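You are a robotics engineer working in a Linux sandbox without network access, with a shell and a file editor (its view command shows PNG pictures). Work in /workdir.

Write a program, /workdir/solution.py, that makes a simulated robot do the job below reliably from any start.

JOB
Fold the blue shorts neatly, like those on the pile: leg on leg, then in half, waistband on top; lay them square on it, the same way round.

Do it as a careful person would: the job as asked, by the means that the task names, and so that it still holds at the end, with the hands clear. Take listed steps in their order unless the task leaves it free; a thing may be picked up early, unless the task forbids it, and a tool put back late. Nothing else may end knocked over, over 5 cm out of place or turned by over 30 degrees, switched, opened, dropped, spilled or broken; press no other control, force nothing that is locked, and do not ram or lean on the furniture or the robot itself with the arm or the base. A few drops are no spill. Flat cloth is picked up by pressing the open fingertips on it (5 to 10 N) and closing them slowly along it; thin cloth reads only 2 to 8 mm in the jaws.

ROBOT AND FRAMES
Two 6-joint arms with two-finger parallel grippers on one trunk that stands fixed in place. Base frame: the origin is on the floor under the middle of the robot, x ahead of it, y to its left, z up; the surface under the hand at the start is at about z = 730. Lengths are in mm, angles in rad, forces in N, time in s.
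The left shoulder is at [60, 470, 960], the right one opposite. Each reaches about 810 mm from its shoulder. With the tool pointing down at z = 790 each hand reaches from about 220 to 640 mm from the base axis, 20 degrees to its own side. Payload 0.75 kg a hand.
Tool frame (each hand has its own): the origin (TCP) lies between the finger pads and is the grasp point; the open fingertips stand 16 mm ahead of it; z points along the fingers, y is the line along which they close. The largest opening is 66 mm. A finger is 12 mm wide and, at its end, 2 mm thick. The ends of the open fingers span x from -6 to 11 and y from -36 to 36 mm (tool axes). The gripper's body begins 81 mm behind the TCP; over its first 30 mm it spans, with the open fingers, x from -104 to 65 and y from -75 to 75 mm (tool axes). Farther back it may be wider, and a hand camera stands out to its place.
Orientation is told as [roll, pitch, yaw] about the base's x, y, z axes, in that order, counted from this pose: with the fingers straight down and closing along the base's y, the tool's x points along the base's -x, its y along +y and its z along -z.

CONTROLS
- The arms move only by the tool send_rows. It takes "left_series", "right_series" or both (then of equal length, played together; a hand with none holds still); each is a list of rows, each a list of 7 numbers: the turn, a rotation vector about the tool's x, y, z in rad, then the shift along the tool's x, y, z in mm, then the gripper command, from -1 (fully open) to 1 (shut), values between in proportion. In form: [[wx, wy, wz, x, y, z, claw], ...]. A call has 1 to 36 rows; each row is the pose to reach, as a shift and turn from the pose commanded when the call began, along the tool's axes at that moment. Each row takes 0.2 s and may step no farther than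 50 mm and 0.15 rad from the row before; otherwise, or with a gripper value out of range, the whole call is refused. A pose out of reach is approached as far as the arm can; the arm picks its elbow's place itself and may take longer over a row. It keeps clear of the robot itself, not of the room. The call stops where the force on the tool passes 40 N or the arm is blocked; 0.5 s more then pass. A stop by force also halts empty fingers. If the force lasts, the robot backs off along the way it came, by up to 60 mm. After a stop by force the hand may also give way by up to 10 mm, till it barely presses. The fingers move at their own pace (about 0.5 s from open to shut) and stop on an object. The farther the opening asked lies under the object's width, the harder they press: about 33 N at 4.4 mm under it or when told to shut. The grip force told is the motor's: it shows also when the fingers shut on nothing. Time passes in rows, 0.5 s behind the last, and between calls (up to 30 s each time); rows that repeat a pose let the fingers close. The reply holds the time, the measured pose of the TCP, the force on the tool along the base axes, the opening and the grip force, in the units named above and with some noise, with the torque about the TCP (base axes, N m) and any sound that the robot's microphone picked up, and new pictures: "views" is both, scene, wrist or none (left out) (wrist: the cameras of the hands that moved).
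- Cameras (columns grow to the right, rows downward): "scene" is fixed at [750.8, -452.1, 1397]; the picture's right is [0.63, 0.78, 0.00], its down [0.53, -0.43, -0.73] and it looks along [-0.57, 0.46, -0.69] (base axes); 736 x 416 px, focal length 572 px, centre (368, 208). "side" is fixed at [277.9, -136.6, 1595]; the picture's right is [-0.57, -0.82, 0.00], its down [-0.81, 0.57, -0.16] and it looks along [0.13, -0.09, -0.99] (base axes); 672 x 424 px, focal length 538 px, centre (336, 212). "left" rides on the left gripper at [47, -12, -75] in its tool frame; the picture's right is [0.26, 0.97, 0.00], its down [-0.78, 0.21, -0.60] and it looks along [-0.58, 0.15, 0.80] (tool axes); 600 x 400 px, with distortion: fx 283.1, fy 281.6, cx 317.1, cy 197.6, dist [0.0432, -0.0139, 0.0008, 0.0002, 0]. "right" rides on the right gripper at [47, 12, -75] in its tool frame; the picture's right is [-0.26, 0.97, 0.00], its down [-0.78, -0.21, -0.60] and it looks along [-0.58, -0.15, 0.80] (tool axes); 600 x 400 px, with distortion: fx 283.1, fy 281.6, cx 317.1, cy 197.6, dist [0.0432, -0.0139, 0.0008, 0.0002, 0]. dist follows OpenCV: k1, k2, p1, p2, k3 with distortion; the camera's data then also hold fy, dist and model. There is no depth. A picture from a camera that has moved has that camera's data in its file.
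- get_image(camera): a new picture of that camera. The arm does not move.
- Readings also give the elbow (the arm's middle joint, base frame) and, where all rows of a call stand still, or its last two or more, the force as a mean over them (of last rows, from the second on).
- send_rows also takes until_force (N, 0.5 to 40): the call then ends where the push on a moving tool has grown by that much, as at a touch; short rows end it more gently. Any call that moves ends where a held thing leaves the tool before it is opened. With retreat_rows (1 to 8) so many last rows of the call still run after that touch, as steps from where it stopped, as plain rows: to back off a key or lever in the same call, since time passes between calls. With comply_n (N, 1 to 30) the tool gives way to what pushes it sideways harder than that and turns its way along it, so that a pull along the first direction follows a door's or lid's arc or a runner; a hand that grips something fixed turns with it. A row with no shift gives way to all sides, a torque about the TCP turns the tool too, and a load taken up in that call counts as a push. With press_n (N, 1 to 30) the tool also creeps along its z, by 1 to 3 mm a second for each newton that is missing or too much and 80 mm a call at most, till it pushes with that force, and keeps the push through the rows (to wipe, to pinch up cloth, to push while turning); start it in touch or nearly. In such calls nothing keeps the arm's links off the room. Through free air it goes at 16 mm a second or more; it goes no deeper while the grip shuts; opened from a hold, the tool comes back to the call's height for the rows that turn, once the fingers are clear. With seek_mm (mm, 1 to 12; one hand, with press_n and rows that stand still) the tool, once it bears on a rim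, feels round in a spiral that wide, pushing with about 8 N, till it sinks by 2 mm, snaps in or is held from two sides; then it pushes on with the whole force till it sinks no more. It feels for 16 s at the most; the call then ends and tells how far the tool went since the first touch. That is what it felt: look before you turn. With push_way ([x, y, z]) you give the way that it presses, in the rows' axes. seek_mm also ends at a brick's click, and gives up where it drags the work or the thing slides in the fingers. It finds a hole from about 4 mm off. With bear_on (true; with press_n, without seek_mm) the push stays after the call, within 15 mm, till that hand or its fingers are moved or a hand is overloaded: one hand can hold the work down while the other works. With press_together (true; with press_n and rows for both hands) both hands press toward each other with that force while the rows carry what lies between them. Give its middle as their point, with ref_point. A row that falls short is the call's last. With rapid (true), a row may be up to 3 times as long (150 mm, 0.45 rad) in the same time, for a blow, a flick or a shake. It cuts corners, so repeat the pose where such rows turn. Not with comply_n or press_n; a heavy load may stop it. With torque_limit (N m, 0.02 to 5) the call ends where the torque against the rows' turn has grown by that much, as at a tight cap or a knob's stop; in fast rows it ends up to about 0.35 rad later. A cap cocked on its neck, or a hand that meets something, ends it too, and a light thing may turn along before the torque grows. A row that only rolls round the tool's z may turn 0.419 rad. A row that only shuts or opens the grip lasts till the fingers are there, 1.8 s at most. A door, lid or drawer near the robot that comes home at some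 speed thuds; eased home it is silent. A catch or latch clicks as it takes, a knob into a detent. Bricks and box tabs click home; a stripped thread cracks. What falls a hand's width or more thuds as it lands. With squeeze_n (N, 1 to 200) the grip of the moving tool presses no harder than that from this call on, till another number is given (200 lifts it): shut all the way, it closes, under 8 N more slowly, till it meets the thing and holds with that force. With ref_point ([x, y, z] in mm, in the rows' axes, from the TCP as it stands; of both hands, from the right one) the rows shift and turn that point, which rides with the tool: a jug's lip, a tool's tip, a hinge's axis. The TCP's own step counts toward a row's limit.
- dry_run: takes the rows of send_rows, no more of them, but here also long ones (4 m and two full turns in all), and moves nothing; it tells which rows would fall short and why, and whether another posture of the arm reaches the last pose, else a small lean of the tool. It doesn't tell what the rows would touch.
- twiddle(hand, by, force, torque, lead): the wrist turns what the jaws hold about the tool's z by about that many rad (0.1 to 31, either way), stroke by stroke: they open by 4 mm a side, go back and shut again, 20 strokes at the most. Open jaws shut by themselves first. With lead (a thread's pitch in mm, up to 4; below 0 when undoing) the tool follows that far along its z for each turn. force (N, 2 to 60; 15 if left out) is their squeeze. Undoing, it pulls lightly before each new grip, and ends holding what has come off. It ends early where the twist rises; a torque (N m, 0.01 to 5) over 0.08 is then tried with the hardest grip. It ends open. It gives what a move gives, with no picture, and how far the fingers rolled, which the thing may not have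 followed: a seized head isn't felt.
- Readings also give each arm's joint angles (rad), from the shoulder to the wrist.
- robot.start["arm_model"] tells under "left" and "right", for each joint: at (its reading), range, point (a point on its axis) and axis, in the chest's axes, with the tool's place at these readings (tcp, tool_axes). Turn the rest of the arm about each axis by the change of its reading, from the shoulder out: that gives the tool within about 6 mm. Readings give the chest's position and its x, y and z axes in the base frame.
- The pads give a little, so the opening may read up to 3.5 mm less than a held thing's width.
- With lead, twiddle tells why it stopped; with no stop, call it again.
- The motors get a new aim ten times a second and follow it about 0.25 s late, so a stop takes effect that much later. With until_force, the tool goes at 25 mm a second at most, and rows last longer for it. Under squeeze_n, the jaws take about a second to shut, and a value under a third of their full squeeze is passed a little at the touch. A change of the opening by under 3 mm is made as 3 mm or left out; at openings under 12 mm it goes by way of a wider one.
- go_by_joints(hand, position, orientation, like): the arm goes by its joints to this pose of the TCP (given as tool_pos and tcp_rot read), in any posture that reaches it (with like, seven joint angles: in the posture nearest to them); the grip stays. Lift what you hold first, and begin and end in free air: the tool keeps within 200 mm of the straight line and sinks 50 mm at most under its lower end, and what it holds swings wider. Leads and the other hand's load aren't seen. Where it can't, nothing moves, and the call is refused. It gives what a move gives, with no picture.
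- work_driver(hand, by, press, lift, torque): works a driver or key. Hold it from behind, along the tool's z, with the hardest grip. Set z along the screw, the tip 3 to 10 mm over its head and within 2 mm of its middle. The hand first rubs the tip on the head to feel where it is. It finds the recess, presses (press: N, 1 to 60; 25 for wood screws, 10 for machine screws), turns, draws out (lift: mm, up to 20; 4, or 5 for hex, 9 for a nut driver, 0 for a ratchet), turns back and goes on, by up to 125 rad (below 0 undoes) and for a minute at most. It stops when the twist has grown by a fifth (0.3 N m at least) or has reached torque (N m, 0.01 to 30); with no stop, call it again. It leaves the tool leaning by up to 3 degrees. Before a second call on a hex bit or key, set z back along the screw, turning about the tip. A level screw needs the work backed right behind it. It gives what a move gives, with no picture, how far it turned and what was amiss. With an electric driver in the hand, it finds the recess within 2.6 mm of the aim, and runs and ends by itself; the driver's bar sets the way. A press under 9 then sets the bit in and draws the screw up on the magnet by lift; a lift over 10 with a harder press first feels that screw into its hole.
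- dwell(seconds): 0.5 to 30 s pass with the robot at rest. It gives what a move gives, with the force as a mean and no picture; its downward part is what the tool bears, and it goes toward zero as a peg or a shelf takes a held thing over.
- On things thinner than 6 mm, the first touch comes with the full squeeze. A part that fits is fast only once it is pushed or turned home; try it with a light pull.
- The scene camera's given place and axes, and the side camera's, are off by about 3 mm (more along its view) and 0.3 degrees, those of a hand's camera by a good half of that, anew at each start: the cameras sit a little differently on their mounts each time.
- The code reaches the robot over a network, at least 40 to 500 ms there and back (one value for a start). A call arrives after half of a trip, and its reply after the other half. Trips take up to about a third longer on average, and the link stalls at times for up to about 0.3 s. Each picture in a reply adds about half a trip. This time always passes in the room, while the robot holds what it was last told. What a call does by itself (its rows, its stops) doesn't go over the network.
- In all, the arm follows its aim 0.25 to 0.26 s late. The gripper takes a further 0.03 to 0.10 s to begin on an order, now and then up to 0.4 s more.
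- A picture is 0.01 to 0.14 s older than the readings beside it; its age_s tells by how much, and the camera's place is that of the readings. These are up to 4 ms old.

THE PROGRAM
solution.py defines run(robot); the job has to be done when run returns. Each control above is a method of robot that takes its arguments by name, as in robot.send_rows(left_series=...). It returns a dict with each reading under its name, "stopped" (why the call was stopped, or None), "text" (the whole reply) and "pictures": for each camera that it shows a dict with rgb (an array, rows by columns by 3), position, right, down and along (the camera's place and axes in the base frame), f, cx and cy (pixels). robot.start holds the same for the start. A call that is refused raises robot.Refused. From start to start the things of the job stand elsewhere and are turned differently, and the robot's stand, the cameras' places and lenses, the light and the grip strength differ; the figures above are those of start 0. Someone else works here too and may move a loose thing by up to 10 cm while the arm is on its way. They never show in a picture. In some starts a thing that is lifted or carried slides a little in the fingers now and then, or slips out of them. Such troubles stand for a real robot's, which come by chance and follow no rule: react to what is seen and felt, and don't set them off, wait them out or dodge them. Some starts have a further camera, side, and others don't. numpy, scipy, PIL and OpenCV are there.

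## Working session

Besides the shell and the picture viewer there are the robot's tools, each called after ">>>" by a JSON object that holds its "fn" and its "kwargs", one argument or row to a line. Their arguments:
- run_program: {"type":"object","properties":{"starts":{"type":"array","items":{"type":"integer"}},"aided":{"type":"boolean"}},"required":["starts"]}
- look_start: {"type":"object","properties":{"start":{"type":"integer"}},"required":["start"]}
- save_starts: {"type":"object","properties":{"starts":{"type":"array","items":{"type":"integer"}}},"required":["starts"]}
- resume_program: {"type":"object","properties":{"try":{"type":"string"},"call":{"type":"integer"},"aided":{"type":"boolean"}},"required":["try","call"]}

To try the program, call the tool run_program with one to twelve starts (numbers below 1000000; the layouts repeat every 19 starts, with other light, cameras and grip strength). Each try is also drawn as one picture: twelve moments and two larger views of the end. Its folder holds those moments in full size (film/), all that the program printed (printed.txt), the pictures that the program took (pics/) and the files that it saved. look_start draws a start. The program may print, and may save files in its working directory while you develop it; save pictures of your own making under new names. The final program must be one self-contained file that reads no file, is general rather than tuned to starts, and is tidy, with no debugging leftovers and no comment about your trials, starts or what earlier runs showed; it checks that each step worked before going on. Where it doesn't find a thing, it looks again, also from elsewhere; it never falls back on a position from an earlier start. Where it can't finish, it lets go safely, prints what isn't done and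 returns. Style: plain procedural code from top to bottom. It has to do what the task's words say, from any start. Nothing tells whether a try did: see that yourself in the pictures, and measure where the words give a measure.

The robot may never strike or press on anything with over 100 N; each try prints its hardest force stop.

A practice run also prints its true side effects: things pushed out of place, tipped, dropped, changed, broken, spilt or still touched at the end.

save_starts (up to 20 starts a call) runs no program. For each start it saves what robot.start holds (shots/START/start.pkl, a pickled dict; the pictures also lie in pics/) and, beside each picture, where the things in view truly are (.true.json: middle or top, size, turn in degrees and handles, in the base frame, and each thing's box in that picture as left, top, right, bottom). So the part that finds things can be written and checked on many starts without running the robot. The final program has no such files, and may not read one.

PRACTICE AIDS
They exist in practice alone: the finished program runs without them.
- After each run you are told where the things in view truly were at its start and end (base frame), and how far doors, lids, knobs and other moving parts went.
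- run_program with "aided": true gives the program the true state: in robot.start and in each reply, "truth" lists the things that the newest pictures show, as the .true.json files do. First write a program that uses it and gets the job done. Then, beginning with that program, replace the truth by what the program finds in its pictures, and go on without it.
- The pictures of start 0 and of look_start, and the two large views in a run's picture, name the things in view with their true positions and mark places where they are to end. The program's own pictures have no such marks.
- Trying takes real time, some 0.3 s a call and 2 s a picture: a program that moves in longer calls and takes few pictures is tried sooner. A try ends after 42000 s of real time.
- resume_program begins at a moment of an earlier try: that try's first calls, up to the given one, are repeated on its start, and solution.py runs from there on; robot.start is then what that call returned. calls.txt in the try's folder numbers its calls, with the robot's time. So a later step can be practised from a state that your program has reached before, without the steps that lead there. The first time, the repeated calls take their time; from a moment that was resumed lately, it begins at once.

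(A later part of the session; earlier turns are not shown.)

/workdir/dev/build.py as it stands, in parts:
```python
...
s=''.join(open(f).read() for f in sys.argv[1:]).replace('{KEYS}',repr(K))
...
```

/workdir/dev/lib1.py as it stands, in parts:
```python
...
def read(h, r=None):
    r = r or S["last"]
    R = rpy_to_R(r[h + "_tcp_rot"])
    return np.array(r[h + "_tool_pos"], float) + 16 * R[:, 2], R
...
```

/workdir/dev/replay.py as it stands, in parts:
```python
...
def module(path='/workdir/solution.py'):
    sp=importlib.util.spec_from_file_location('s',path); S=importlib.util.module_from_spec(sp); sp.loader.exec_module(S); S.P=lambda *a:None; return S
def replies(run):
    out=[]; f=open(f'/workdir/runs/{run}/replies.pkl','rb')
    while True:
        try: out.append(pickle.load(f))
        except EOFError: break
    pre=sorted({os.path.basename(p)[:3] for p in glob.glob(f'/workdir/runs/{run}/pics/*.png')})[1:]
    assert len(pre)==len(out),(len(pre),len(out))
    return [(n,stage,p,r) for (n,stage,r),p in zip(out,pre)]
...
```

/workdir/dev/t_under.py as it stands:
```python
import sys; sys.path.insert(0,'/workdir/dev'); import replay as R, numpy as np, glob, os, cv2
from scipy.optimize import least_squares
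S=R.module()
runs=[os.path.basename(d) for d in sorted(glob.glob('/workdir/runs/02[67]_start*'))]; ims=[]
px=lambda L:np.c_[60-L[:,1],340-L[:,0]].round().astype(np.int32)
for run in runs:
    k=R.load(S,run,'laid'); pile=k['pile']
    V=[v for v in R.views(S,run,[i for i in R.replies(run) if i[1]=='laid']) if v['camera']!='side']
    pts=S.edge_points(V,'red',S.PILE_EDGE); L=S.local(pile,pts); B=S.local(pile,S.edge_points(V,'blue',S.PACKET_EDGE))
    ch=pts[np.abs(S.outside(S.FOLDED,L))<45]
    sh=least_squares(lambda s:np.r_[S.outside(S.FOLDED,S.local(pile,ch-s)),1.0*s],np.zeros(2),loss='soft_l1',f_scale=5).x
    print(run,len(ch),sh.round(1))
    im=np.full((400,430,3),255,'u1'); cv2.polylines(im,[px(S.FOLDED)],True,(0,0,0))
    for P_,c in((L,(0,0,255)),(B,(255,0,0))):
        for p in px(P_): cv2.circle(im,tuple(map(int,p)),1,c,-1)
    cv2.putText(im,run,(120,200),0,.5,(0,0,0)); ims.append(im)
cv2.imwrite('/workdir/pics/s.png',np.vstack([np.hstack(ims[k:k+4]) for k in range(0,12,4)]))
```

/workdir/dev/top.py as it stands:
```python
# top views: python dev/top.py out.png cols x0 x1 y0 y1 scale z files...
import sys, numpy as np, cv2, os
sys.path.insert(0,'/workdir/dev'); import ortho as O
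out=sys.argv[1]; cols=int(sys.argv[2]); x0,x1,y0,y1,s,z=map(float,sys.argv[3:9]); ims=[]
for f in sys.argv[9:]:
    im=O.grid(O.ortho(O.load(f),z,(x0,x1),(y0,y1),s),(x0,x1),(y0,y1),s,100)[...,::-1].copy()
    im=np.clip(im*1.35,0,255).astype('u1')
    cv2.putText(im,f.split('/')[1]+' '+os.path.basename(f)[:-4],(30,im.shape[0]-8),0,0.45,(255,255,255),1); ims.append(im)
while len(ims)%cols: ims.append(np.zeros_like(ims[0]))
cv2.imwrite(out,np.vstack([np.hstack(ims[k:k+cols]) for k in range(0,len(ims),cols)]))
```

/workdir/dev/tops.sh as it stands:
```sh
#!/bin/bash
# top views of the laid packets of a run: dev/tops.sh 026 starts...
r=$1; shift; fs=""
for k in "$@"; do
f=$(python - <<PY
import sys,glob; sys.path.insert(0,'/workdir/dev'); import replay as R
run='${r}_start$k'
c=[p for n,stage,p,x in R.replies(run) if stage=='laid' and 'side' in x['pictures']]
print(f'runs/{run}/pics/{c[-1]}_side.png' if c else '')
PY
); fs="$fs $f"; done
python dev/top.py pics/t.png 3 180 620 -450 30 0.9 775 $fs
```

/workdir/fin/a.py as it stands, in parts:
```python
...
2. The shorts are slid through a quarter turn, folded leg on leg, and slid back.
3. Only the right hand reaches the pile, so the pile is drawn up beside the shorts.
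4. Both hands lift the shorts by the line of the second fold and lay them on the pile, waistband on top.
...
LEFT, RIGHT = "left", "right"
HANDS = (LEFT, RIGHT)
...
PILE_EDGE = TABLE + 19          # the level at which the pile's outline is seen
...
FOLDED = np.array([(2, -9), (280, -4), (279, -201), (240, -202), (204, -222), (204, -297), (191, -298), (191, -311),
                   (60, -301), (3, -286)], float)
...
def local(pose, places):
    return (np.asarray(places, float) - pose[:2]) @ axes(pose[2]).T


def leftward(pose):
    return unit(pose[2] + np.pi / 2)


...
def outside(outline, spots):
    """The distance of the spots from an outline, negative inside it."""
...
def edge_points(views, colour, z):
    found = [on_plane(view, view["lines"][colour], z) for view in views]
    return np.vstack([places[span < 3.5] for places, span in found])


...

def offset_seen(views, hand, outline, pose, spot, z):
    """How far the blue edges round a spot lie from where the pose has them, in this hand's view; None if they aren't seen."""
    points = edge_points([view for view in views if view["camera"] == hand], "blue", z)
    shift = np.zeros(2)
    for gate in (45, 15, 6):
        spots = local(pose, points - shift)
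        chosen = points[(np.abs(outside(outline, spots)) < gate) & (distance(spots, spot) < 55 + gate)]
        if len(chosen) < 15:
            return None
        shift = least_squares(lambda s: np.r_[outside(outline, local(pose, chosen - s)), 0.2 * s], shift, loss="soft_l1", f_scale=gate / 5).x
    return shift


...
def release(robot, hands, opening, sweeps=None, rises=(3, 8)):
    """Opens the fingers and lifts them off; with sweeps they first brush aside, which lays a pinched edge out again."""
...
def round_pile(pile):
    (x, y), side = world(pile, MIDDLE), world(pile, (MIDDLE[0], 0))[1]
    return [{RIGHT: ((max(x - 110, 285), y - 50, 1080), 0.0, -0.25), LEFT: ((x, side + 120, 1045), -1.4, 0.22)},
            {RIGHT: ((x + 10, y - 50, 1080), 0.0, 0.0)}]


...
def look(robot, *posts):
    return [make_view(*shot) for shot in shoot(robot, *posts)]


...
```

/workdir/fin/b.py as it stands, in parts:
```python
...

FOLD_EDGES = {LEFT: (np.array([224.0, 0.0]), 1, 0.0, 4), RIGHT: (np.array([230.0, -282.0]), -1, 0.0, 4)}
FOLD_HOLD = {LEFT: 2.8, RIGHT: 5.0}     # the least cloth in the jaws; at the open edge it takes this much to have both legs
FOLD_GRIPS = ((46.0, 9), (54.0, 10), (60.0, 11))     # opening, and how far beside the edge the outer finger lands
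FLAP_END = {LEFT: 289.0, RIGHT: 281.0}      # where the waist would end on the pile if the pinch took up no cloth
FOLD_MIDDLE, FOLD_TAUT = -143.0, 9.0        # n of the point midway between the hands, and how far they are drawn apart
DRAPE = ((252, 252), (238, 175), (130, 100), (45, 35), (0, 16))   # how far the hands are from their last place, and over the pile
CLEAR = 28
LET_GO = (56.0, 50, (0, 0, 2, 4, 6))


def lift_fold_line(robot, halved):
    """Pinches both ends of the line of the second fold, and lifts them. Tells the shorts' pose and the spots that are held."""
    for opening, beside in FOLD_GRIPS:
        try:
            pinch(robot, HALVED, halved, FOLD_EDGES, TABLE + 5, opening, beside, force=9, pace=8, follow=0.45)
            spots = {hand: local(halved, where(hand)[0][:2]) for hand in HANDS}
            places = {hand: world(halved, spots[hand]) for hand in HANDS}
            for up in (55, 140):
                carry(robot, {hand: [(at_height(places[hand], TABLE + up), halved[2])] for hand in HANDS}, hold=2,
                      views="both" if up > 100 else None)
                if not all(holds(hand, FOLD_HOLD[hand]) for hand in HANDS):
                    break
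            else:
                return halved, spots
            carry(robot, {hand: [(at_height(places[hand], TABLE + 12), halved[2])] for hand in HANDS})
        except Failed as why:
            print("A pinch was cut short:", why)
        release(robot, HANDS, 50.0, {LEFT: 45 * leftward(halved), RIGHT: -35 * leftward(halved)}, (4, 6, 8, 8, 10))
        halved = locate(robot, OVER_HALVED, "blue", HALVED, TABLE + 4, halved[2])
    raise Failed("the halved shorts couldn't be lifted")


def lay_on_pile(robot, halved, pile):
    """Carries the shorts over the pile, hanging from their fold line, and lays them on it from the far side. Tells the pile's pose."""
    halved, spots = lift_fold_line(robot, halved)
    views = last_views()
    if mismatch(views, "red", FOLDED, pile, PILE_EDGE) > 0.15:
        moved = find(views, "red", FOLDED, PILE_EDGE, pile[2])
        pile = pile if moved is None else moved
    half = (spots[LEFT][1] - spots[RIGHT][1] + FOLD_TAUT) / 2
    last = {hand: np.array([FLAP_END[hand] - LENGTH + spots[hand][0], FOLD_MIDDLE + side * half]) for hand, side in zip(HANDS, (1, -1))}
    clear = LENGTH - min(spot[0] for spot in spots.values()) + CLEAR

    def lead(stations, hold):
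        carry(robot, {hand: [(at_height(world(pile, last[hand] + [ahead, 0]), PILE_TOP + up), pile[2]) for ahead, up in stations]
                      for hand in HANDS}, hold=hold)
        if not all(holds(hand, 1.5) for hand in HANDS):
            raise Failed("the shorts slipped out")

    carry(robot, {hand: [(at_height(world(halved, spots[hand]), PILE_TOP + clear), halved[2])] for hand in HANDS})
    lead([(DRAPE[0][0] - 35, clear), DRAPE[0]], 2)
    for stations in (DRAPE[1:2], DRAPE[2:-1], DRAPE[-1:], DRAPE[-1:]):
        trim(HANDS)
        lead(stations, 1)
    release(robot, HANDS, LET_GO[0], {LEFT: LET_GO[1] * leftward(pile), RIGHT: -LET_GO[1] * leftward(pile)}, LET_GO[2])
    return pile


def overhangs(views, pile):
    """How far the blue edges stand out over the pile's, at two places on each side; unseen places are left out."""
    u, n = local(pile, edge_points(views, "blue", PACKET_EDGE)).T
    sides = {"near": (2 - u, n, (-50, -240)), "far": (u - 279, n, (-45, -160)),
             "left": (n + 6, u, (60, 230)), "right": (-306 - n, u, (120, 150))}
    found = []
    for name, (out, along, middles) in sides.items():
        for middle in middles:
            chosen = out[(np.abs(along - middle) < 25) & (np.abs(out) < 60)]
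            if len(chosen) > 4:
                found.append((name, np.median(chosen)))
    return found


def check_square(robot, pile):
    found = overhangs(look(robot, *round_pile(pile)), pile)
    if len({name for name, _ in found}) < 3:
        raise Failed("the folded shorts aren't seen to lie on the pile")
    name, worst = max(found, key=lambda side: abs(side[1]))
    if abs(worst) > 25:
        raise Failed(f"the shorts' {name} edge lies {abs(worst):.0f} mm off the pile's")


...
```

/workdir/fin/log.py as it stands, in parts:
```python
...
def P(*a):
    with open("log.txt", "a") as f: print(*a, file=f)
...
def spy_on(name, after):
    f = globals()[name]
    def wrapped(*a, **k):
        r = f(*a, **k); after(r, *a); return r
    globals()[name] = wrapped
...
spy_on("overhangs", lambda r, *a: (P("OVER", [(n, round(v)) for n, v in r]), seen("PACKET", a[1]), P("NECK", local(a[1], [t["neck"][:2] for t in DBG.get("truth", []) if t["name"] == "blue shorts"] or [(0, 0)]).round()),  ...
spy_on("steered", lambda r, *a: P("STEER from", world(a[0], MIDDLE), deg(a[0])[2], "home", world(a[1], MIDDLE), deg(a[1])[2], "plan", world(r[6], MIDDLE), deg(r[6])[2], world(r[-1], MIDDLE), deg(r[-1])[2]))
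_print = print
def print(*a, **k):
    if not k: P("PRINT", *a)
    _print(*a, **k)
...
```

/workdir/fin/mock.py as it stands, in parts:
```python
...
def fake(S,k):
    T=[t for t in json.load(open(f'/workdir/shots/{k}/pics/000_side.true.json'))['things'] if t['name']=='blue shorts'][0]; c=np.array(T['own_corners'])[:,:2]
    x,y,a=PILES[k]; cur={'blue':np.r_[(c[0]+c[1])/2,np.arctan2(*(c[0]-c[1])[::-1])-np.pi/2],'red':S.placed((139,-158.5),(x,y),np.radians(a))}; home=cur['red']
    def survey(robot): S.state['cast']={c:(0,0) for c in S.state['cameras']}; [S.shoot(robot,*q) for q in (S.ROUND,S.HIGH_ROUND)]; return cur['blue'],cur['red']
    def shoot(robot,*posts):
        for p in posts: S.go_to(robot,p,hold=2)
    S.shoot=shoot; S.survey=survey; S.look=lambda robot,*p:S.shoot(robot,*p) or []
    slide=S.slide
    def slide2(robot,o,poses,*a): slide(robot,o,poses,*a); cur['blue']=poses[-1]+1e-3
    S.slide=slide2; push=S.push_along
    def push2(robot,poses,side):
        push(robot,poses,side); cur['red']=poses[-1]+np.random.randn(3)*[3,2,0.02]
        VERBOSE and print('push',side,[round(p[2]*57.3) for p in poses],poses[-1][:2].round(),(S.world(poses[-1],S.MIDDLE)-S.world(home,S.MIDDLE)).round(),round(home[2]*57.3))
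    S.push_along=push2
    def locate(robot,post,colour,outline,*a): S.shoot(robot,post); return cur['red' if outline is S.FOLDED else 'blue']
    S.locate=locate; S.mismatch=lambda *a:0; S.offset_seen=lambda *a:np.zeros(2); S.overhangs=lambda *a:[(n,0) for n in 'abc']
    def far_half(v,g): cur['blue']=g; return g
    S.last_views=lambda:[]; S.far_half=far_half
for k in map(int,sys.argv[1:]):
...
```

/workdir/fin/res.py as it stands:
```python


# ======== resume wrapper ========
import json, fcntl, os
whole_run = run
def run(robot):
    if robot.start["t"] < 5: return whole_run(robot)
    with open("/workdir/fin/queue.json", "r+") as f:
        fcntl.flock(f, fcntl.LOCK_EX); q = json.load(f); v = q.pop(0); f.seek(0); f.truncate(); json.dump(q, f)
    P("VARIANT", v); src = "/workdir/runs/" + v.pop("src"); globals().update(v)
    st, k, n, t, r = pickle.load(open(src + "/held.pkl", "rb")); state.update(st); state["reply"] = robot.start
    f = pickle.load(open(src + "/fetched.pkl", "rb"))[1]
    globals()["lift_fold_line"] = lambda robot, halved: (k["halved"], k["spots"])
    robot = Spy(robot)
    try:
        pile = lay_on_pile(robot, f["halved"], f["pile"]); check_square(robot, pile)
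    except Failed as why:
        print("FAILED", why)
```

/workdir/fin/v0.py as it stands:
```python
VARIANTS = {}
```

View /workdir/pics/s.png

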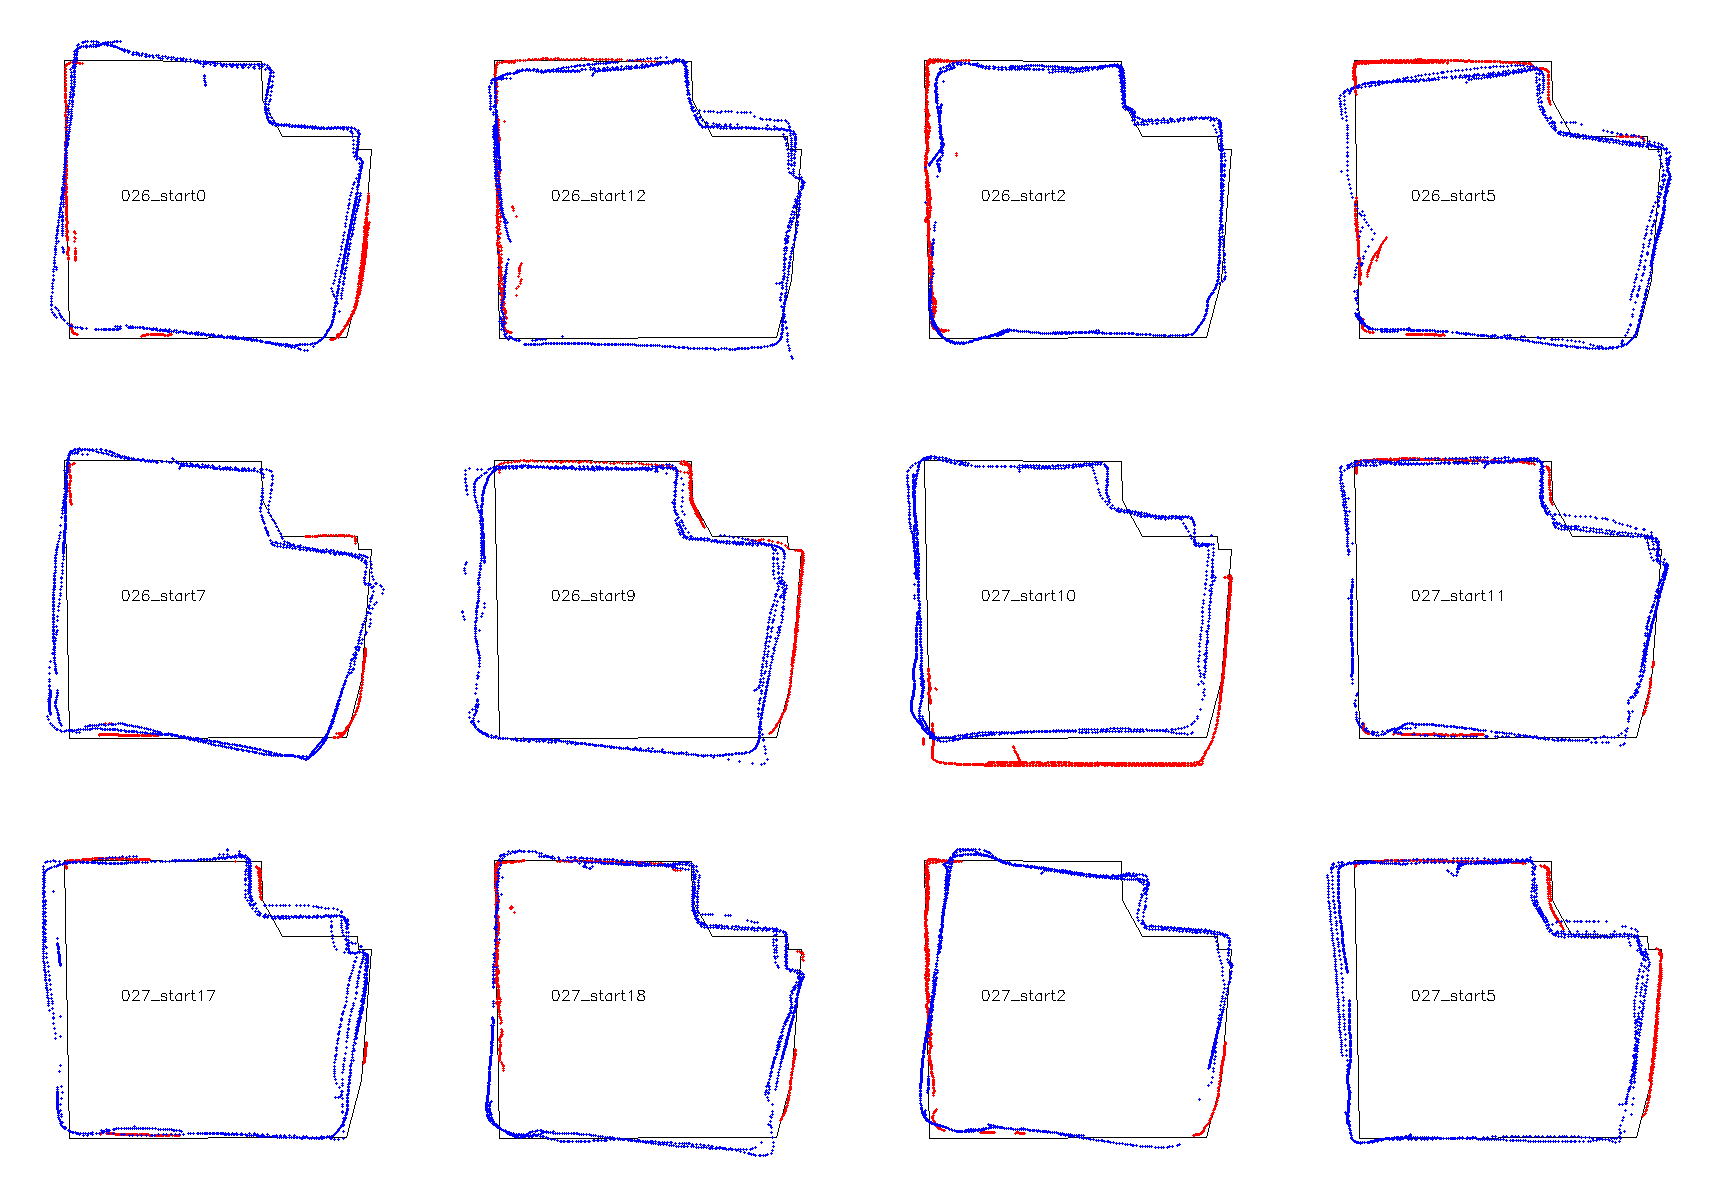

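```bash
cd /workdir && cp fin/a.py fin/a_027.py && cp fin/b.py fin/b_027.py && python - <<'E'
a=open('fin/a.py').read(); b=open('fin/b.py').read()
def rep(s,x,y):
    assert s.count(x)==1,(s.count(x),x); return s.replace(x,y)
a=rep(a,"so the pile is drawn up beside the shorts.","so the pile is pushed up beside the shorts.")
a=rep(a,'''def offset_seen(views, hand, outline, pose, spot, z):''','''def shift_onto(points, outline, pose, scale, guess=(0, 0)):
    """The shift that lays the outline on the edge points; it stays small in a direction that they leave open."""
    return least_squares(lambda s: np.r_[outside(outline, local(pose, points - s)), 0.2 * s], guess, loss="soft_l1", f_scale=scale).x


def offset_seen(views, hand, outline, pose, spot, z):''')
a=rep(a,'''        shift = least_squares(lambda s: np.r_[outside(outline, local(pose, chosen - s)), 0.2 * s], shift, loss="soft_l1", f_scale=gate / 5).x
''','''        shift = shift_onto(chosen, outline, pose, gate / 5, shift)
''')
b=rep(b,b[b.index("FOLD_EDGES = {"):b.index("def lift_fold_line")],'''FOLD_EDGES = {LEFT: (np.array([224.0, 0.0]), 1, 0.0, 4), RIGHT: (np.array([230.0, -282.0]), -1, 0.0, 4)}
FOLD_GRIPS = ((46.0, 9), (54.0, 10), (60.0, 11))    # opening, and how far beside the edge the outer finger lands
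FOLD_HOLD = {LEFT: 2.8, RIGHT: 5.0}     # the least cloth in the jaws; at the open edge it takes this much to have both legs
FOLD_MIDDLE = -143.0                    # n of the point midway between the hands
FOLD_TAUT = 9.0                         # the hands are drawn apart by this much
FLAP_END = {LEFT: 289.0, RIGHT: 281.0}  # where the waist would end on the pile if the pinch took up no cloth
CLEARANCE = 28.0                        # of the hanging shorts over the pile
# Stations of the hands: how far from their last place, and how high over the pile. The waist lands beyond the pile and is
# drawn up onto it, which smooths it; the hands still bear most of the weight then, or the pile would be drawn along.
DRAPE = ((254, 252), (243, 175), (150, 150), (85, 115), (48, 92), (18, 48), (0, 16))


''')
b=rep(b,"spots.values()) + CLEAR\n","spots.values()) + CLEARANCE\n")
b=rep(b,"release(robot, HANDS, LET_GO[0], {LEFT: LET_GO[1] * leftward(pile), RIGHT: -LET_GO[1] * leftward(pile)}, LET_GO[2])","release(robot, HANDS, 56.0, {LEFT: 50 * leftward(pile), RIGHT: -50 * leftward(pile)}, (0, 0, 2, 4, 6))")
b=rep(b,'''def overhangs(views, pile):''','''def pile_beneath(views, pile):
    """The pile's pose, from as much of its red edges as shows under the blue shorts."""
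    points = edge_points(views, "red", PILE_EDGE)
    return pile + np.r_[shift_onto(points[np.abs(outside(FOLDED, local(pile, points))) < 45], FOLDED, pile, 5), 0]


def overhangs(views, pile):''')
b=rep(b,'''def check_square(robot, pile):
    found = overhangs(look(robot, *round_pile(pile)), pile)
''','''def check_square(views, pile):
    found = overhangs(views, pile)
''')
b=rep(b,'''        check_square(robot, pile)
''','''        views = look(robot, *round_pile(pile))
        pile = pile_beneath(views, pile)
        check_square(views, pile)
''')
open('fin/a.py','w').write(a); open('fin/b.py','w').write(b)
r=open('fin/res.py').read(); r=rep(r,"check_square(robot, pile)","views = look(robot, *round_pile(pile)); check_square(views, pile_beneath(views, pile))"); open('fin/res.py','w').write(r)
m=open('fin/mock.py').read(); m=rep(m,"S.last_views=lambda:[];","S.last_views=lambda:[]; S.pile_beneath=lambda v,p:p;"); open('fin/mock.py','w').write(m)
l=open('fin/log.py').read(); l=rep(l,'spy_on("steered"','spy_on("pile_beneath", lambda r, *a: P("BENEATH", r - a[1]))\nspy_on("steered"'); open('fin/log.py','w').write(l)
E
python dev/build.py fin/a.py fin/b.py fin/log.py fin/v0.py && python fin/mock.py 0 1 2 3 4 5 6 7 8 9 10 11 12 13 14 15 16 17 18 2>&1 | tail -40
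sed -i 's/sh=least_squares.*/sh=(S.pile_beneath(V,pile)-pile)[:2]/' dev/t_under.py && python dev/t_under.py; python - <<'E'
import sys; sys.path.insert(0,'/workdir/dev'); import replay as R, numpy as np
S=R.module(); print(S.shift_onto(np.zeros((0,2)),S.FOLDED,np.zeros(3),5))
E
```

```text
0 ok 196 68
1 ok 191 68
2 ok 193 68
3 ok 193 68
4 ok 193 68
5 ok 193 68
6 ok 193 68
7 ok 193 68
8 ok 193 68
9 ok 192 68
10 ok 193 68
11 ok 193 68
12 ok 195 68
13 ok 193 68
14 ok 195 68
15 ok 193 68
16 ok 194 68
17 ok 194 68
18 ok 193 68
026_start0 599 [2.5 0. ]
026_start12 503 [ 0.9 -2.1]
026_start2 635 [ 1.1 -1.9]
026_start5 687 [-0.4 -1.2]
026_start7 292 [ 2.5 -2.3]
026_start9 502 [-2.3 -0.4]
027_start10 993 [-25.9  -1.7]
027_start11 412 [1.9 0.3]
027_start17 262 [2.6 0.6]
027_start18 576 [-1.4 -1.6]
027_start2 663 [ 2.8 -1.3]
027_start5 528 [-1.3  0.3]
[0. 0.]
```

>>> {"fn": "run_program", "kwargs": {
  "starts": [193,194,196,198,204,205],
  "aided": true
}}

```text
start 193: the program ran to its end; ended at 194 s after 96 calls; force stops 0; side effects: none; picture: runs/030_start193/film.png
truly, at the start (base frame, mm): blue shorts middle [428.0, -60.0, 733.0], its own corners (two of the hem, then the upper outer ends) [[190.0, 257.0, 736.0], [190.0, -377.0, 736.0], [670.0, -258.0, 737.0], [669.0, 135.0, 740.0]], the middle of its top edge [670.0, -60.0, 732.0], 100% lying open; folded red shorts middle [404.0, -567.0, 754.0], turned -91.0 degrees; folded grey shorts middle [396.0, -566.0, 738.0], turned -94.0 degrees
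truly, at the end (base frame, mm): blue shorts middle [379.0, -544.0, 771.0], its own corners (two of the hem, then the upper outer ends) [[437.0, -702.0, 764.0], [464.0, -696.0, 765.0], [532.0, -615.0, 765.0], [528.0, -619.0, 781.0]], the middle of its top edge [546.0, -428.0, 780.0], 31% lying open; folded red shorts middle [392.0, -567.0, 754.0], turned -91.0 degrees; short hedge middle [355.0, 495.0, 746.0], turned -92.0 degrees; short hedge middle [407.0, 490.0, 746.0], turned -93.0 degrees; folded grey shorts middle [383.0, -574.0, 738.0], turned -93.0 degrees; short hedge middle [459.0, 500.0, 746.0], turned -88.0 degrees; short hedge middle [511.0, 492.0, 746.0], turned -88.0 degrees; short hedge middle [563.0, 502.0, 746.0], turned -91.0 degrees

start 194: the program ran to its end; ended at 186 s after 96 calls; force stops 0; side effects: none; picture: runs/030_start194/film.png
truly, at the start (base frame, mm): blue shorts middle [428.0, 40.0, 733.0], its own corners (two of the hem, then the upper outer ends) [[190.0, 357.0, 736.0], [190.0, -277.0, 736.0], [670.0, -158.0, 737.0], [669.0, 235.0, 740.0]], the middle of its top edge [670.0, 40.0, 732.0], 100% lying open; folded red shorts middle [373.0, -480.0, 754.0], turned -88.0 degrees; folded grey shorts middle [366.0, -481.0, 738.0], turned -90.0 degrees
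truly, at the end (base frame, mm): blue shorts middle [365.0, -461.0, 771.0], its own corners (two of the hem, then the upper outer ends) [[425.0, -628.0, 764.0], [467.0, -613.0, 752.0], [516.0, -521.0, 764.0], [509.0, -519.0, 784.0]], the middle of its top edge [511.0, -331.0, 778.0], 32% lying open; folded red shorts middle [373.0, -479.0, 754.0], turned -87.0 degrees; folded grey shorts middle [365.0, -488.0, 738.0], turned -89.0 degrees; short hedge middle [355.0, 595.0, 746.0], turned -92.0 degrees; short hedge middle [407.0, 590.0, 746.0], turned -93.0 degrees; short hedge middle [459.0, 600.0, 746.0], turned -88.0 degrees; short hedge middle [511.0, 592.0, 746.0], turned -88.0 degrees

start 196: the program ran to its end; ended at 204 s after 97 calls; force stops 0; side effects: none; picture: runs/030_start196/film.png
truly, at the start (base frame, mm): blue shorts middle [428.0, -60.0, 733.0], its own corners (two of the hem, then the upper outer ends) [[190.0, 257.0, 736.0], [190.0, -377.0, 736.0], [670.0, -258.0, 737.0], [669.0, 135.0, 740.0]], the middle of its top edge [670.0, -60.0, 732.0], 100% lying open; folded red shorts middle [362.0, -573.0, 754.0], turned -90.0 degrees; folded grey shorts middle [354.0, -574.0, 738.0], turned -93.0 degrees
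truly, at the end (base frame, mm): blue shorts middle [342.0, -556.0, 771.0], its own corners (two of the hem, then the upper outer ends) [[388.0, -739.0, 756.0], [421.0, -726.0, 760.0], [494.0, -615.0, 766.0], [489.0, -615.0, 789.0]], the middle of its top edge [496.0, -425.0, 778.0], 31% lying open; folded red shorts middle [355.0, -572.0, 754.0], turned -91.0 degrees; folded grey shorts middle [346.0, -580.0, 738.0], turned -93.0 degrees; short hedge middle [511.0, 492.0, 746.0], turned -88.0 degrees; short hedge middle [563.0, 502.0, 746.0], turned -91.0 degrees; short hedge middle [615.0, 495.0, 746.0], turned -88.0 degrees

start 198: the program ran to its end; ended at 235 s after 97 calls; force stops 0; side effects: none; picture: runs/030_start198/film.png
truly, at the start (base frame, mm): blue shorts middle [428.0, -10.0, 733.0], its own corners (two of the hem, then the upper outer ends) [[190.0, 307.0, 736.0], [190.0, -327.0, 736.0], [670.0, -208.0, 737.0], [669.0, 185.0, 740.0]], the middle of its top edge [670.0, -10.0, 732.0], 100% lying open
truly, at the end (base frame, mm): blue shorts middle [360.0, -488.0, 771.0], its own corners (two of the hem, then the upper outer ends) [[432.0, -649.0, 766.0], [455.0, -636.0, 764.0], [521.0, -537.0, 766.0], [518.0, -542.0, 781.0]], the middle of its top edge [511.0, -349.0, 777.0], 31% lying open; folded red shorts middle [381.0, -512.0, 754.0], turned -86.0 degrees; folded grey shorts middle [374.0, -517.0, 738.0], turned -89.0 degrees; short hedge middle [355.0, 545.0, 746.0], turned -92.0 degrees; short hedge middle [407.0, 540.0, 746.0], turned -93.0 degrees

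start 204: the program ran to its end; ended at 244 s after 109 calls; force stops 0; side effects: none; picture: runs/030_start204/film.png
truly, at the start (base frame, mm): blue shorts middle [497.0, -59.0, 733.0], its own corners (two of the hem, then the upper outer ends) [[273.0, 268.0, 737.0], [246.0, -365.0, 737.0], [730.0, -268.0, 737.0], [746.0, 125.0, 741.0]], the middle of its top edge [739.0, -69.0, 732.0], 100% lying open; folded red shorts middle [451.0, -621.0, 754.0], turned -98.0 degrees; folded grey shorts middle [445.0, -614.0, 738.0], turned -100.0 degrees
truly, at the end (base frame, mm): blue shorts middle [440.0, -594.0, 771.0], its own corners (two of the hem, then the upper outer ends) [[464.0, -772.0, 764.0], [517.0, -762.0, 762.0], [593.0, -659.0, 766.0], [591.0, -660.0, 783.0]], the middle of its top edge [604.0, -469.0, 777.0], 32% lying open; short hedge middle [405.0, 445.0, 746.0], turned -92.0 degrees; short hedge middle [457.0, 440.0, 746.0], turned -93.0 degrees; folded red shorts middle [459.0, -621.0, 754.0], turned -93.0 degrees; short hedge middle [509.0, 450.0, 746.0], turned -88.0 degrees; folded grey shorts middle [448.0, -627.0, 738.0], turned -94.0 degrees; short hedge middle [561.0, 442.0, 746.0], turned -88.0 degrees; short hedge middle [613.0, 452.0, 746.0], turned -91.0 degrees

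start 205: the program ran to its end; ended at 191 s after 96 calls; force stops 0; side effects: none; picture: runs/030_start205/film.png
truly, at the start (base frame, mm): blue shorts middle [428.0, -110.0, 733.0], its own corners (two of the hem, then the upper outer ends) [[190.0, 207.0, 736.0], [190.0, -427.0, 736.0], [670.0, -308.0, 737.0], [669.0, 85.0, 740.0]], the middle of its top edge [670.0, -110.0, 732.0], 100% lying open
truly, at the end (base frame, mm): blue shorts middle [384.0, -635.0, 771.0], its own corners (two of the hem, then the upper outer ends) [[456.0, -791.0, 763.0], [476.0, -796.0, 766.0], [531.0, -706.0, 766.0], [532.0, -700.0, 784.0]], the middle of its top edge [540.0, -511.0, 771.0], 31% lying open; short hedge middle [355.0, 445.0, 746.0], turned -92.0 degrees; short hedge middle [407.0, 440.0, 746.0], turned -93.0 degrees; short hedge middle [459.0, 450.0, 746.0], turned -88.0 degrees; folded red shorts middle [394.0, -658.0, 754.0], turned -90.0 degrees; folded grey shorts middle [386.0, -666.0, 738.0], turned -92.0 degrees; short hedge middle [511.0, 442.0, 746.0], turned -88.0 degrees; short hedge middle [563.0, 452.0, 746.0], turned -91.0 degrees
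```

```bash
cd /workdir; for d in runs/030_start*; do echo "$(basename $d) $(grep TIPS $d/log.txt | tail -1 | sed 's/array//g; s/TIPS//' ) $(grep 'SEEN PACKET' $d/log.txt | sed 's/.*corners//') $(grep NECK $d/log.txt) $(grep OVER $d/log.txt | tr -d "'(),[]") $(grep BENEATH $d/log.txt) $(grep PRINT $d/log.txt)"; done; dev/tops.sh 030 193 194 196 198 204 205
```

```text
030_start193  {'left': ([230.4, -53.2]), 'right': ([ 241.8, -239.5])} [8.3, 8.2]  [[184.0, -296.0], [210.0, -289.0], [276.0, -207.0], [272.0, -211.0]] NECK [[288. -20.]] OVER near 8 near 8 far 11 far -6 left -5 left -9 right -17 right -15 BENEATH [ 6.9 -0.4  0. ] 
030_start194  {'left': ([232.1, -45.8]), 'right': ([ 239.5, -237.6])} [4.4, 8.6]  [[182.0, -310.0], [224.0, -297.0], [278.0, -206.0], [271.0, -205.0]] NECK [[282. -17.]] OVER near -6 near 7 far 11 far -3 left -1 left -9 right -9 right -3 BENEATH [ 2.2 -1.3  0. ] 
030_start196  {'left': ([229.9, -40.3]), 'right': ([ 241.3, -231.3])} [4.7, 6.6]  [[168.0, -326.0], [200.0, -312.0], [272.0, -200.0], [267.0, -200.0]] NECK [[274. -11.]] OVER near -5 near 10 far 0 far -7 left -7 left -3 right 2 right 8 BENEATH [ 4.8 -1.6  0. ] 
030_start198  {'left': ([226. , -41.4]), 'right': ([ 242.2, -233.7])} [8.7, 6.8]  [[180.0, -301.0], [204.0, -290.0], [276.0, -194.0], [273.0, -199.0]] NECK [[279.  -6.]] OVER near 7 near 4 far 3 far -2 left 1 left 1 right -15 right -12 BENEATH [ 0.7 -1.6  0. ] 
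030_start204  {'left': ([230.3, -58.1]), 'right': ([ 242.2, -237.5])} [4.3, 7.0]  [[149.0, -312.0], [202.0, -300.0], [274.0, -195.0], [272.0, -196.0]] NECK [[277.  -4.]] OVER near 7 near 18 far 2 far -3 left 4 left 4 right -4 right -7 BENEATH [-1.3  1.9  0. ] 
030_start205  {'left': ([231.7, -48.8]), 'right': ([ 239.3, -242.9])} [3.8, 6.5]  [[203.0, -293.0], [223.0, -298.0], [277.0, -208.0], [279.0, -202.0]] NECK [[285. -13.]] OVER near -2 near -1 far 8 far -1 left 2 left -8 right -11 right -10 BENEATH [ 2.  -1.7  0. ] 
```

View /workdir/pics/t.png

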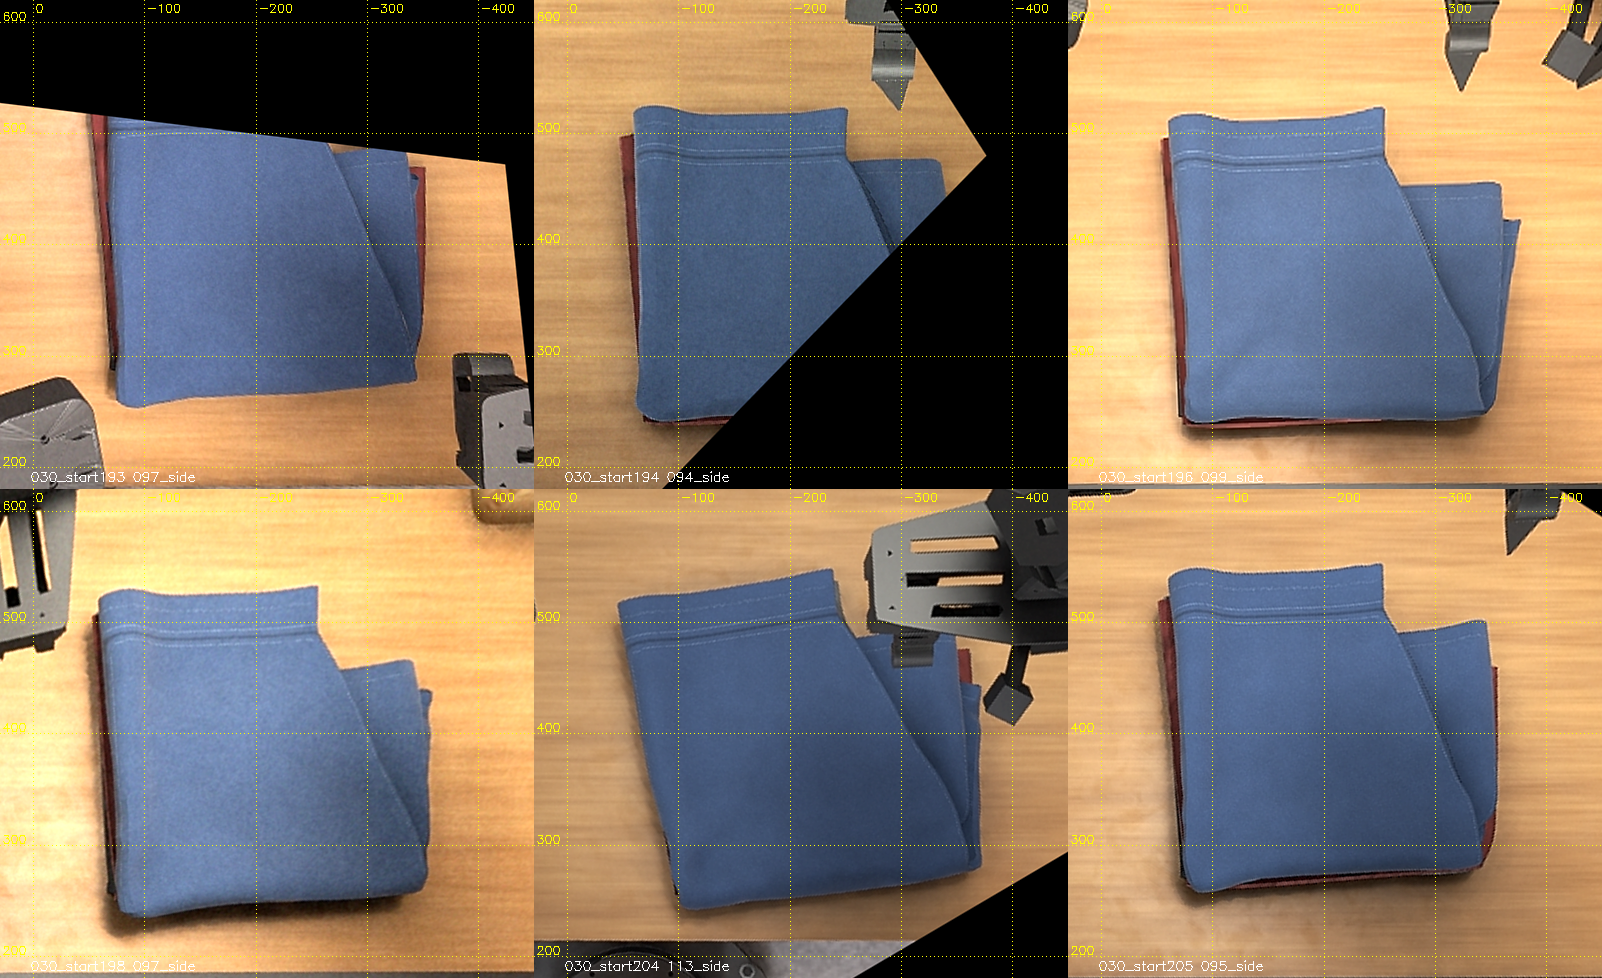

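```bash
cd /workdir && python - <<'E'
import sys; sys.path.insert(0,'/workdir/dev'); import replay as R, numpy as np, json
it=R.replies('030_start193')
for t in it[-1][3]['truth']+it[-2][3]['truth']+it[-3][3]['truth']:
    if 'hedge' not in t['name']: print(json.dumps(t)[:900]); print()
E
grep -E "SEEN|offset" runs/030_start193/log.txt
```

```text
{"name": "blue shorts", "centre": [379.0, -544.0, 771.0], "corners": [[255.0, -679.0, 769.0], [464.0, -696.0, 765.0], [546.0, -428.0, 780.0], [263.0, -411.0, 779.0]], "top_z": 796.0, "own_corners": [[437.0, -702.0, 764.0], [464.0, -696.0, 765.0], [532.0, -615.0, 765.0], [528.0, -619.0, 781.0]], "lies_open": 0.31, "neck": [546.0, -428.0, 780.0]}

{"name": "folded red shorts", "centre": [392.0, -567.0, 754.0], "size": [317.0, 278.0, 16.0], "yaw": -91.0, "tilt": 0, "foot_top_z": [746.0, 762.0]}

{"name": "folded grey shorts", "centre": [383.0, -574.0, 738.0], "size": [317.0, 278.0, 16.0], "yaw": -93.0, "tilt": 0, "foot_top_z": [727.0, 748.0]}

{"name": "blue shorts", "centre": [379.0, -544.0, 771.0], "corners": [[255.0, -679.0, 769.0], [464.0, -696.0, 765.0], [546.0, -428.0, 780.0], [263.0, -411.0, 779.0]], "top_z": 796.0, "own_corners": [[437.0, -702.0, 764.0], [464.0, -696.0, 765.0], [532.0, -615.0, 765.0], [528.0, -619.0, 781.0]], "lies_open": 0.31, "neck": [546.0, -428.0, 780.0]}

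{"name": "folded red shorts", "centre": [392.0, -567.0, 754.0], "size": [317.0, 278.0, 16.0], "yaw": -91.0, "tilt": 0, "foot_top_z": [746.0, 762.0]}

{"name": "folded grey shorts", "centre": [383.0, -574.0, 738.0], "size": [317.0, 278.0, 16.0], "yaw": -93.0, "tilt": 0, "foot_top_z": [727.0, 748.0]}

{"name": "blue shorts", "centre": [379.0, -544.0, 771.0], "corners": [[255.0, -679.0, 769.0], [464.0, -696.0, 765.0], [546.0, -428.0, 780.0], [263.0, -411.0, 779.0]], "top_z": 796.0, "own_corners": [[437.0, -702.0, 764.0], [464.0, -696.0, 765.0], [532.0, -615.0, 765.0], [528.0, -619.0, 781.0]], "lies_open": 0.31, "neck": [546.0, -428.0, 780.0]}

{"name": "folded red shorts", "centre": [392.0, -567.0, 754.0], "size": [317.0, 278.0, 16.0], "yaw": -91.0, "tilt": 0, "foot_top_z": [746.0, 762.0]}

{"name": "folded grey shorts", "centre": [383.0, -574.0, 738.0], "size": [317.0, 278.0, 16.0], "yaw": -93.0, "tilt": 0, "foot_top_z": [727.0, 748.0]}

SEEN locate blue [436.5 -67.2  42.2] corners [[6.0, 319.0], [8.0, -325.0], [465.0, -176.0], [475.0, 197.0]]
SEEN locate blue [ 586.8 -279.6   91.2] corners [[4.0, 315.0], [-15.0, -283.0], [469.0, -199.0], [479.0, 195.0]]
offset left [-0.8  1.7]
offset right [-0.   4.9]
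SEEN far half [ 378.2 -289.9   93.3] corners [[16.0, 119.0], [-1.0, -323.0], [460.0, -216.0], [492.0, 39.0]]
SEEN far half [ 380.3 -289.9   93.4] corners [[0.0, -185.0], [-2.0, -321.0], [460.0, -215.0], [481.0, -107.0]]
offset left [ 12.1 -11.5]
offset right [ 0.6 -0.6]
SEEN locate blue [ 380.8 -286.8   90.7] corners [[4.0, -321.0], [9.0, -321.0], [467.0, -193.0], [476.0, -196.0]]
SEEN HALVED [ 380.8 -286.8   90.7] corners [[4.0, -321.0], [9.0, -321.0], [467.0, -193.0], [476.0, -196.0]]
SEEN locate blue [231.5 276.8   2.5] corners [[1.0, -318.0], [5.0, -316.0], [472.0, -195.0], [478.0, -197.0]]
SEEN BACK [231.5 276.8   2.5] corners [[1.0, -318.0], [5.0, -316.0], [472.0, -195.0], [478.0, -197.0]]
offset left [-10.1 -19.5]
offset right [-7.   3.7]
SEEN PACKET [259.6 -72.1   4.4] corners [[184.0, -296.0], [210.0, -289.0], [276.0, -207.0], [272.0, -211.0]]
```

```bash
cd /workdir && sed -i "s#runs/02\[67\]_start\*#runs/0[23][70]_start*#" dev/t_under.py && ls -d runs/0[23][70]_start* | tr '\n' ' '; sed -i "s#runs=\[os.path.basename(d) for d in sorted(glob.glob('/workdir/runs/0\[23\]\[70\]_start\*'))\]#runs=[os.path.basename(d) for r in sys.argv[1:] for d in sorted(glob.glob(f'/workdir/runs/{r}_start*'))]#" dev/t_under.py && python dev/t_under.py 027 030
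```

```text
runs/020_start0 runs/027_start10 runs/027_start11 runs/027_start17 runs/027_start18 runs/027_start2 runs/027_start5 runs/030_start193 runs/030_start194 runs/030_start196 runs/030_start198 runs/030_start204 runs/030_start205 027_start10 993 [-25.9  -1.7]
027_start11 412 [1.9 0.3]
027_start17 262 [2.6 0.6]
027_start18 576 [-1.4 -1.6]
027_start2 663 [ 2.8 -1.3]
027_start5 528 [-1.3  0.3]
030_start193 741 [ 7.6 -0.7]
030_start194 532 [ 1.4 -1.5]
030_start196 663 [ 4.8 -1.9]
030_start198 313 [ 0.6 -1.6]
030_start204 361 [-1.3  2.1]
030_start205 379 [ 1.  -1.4]
```

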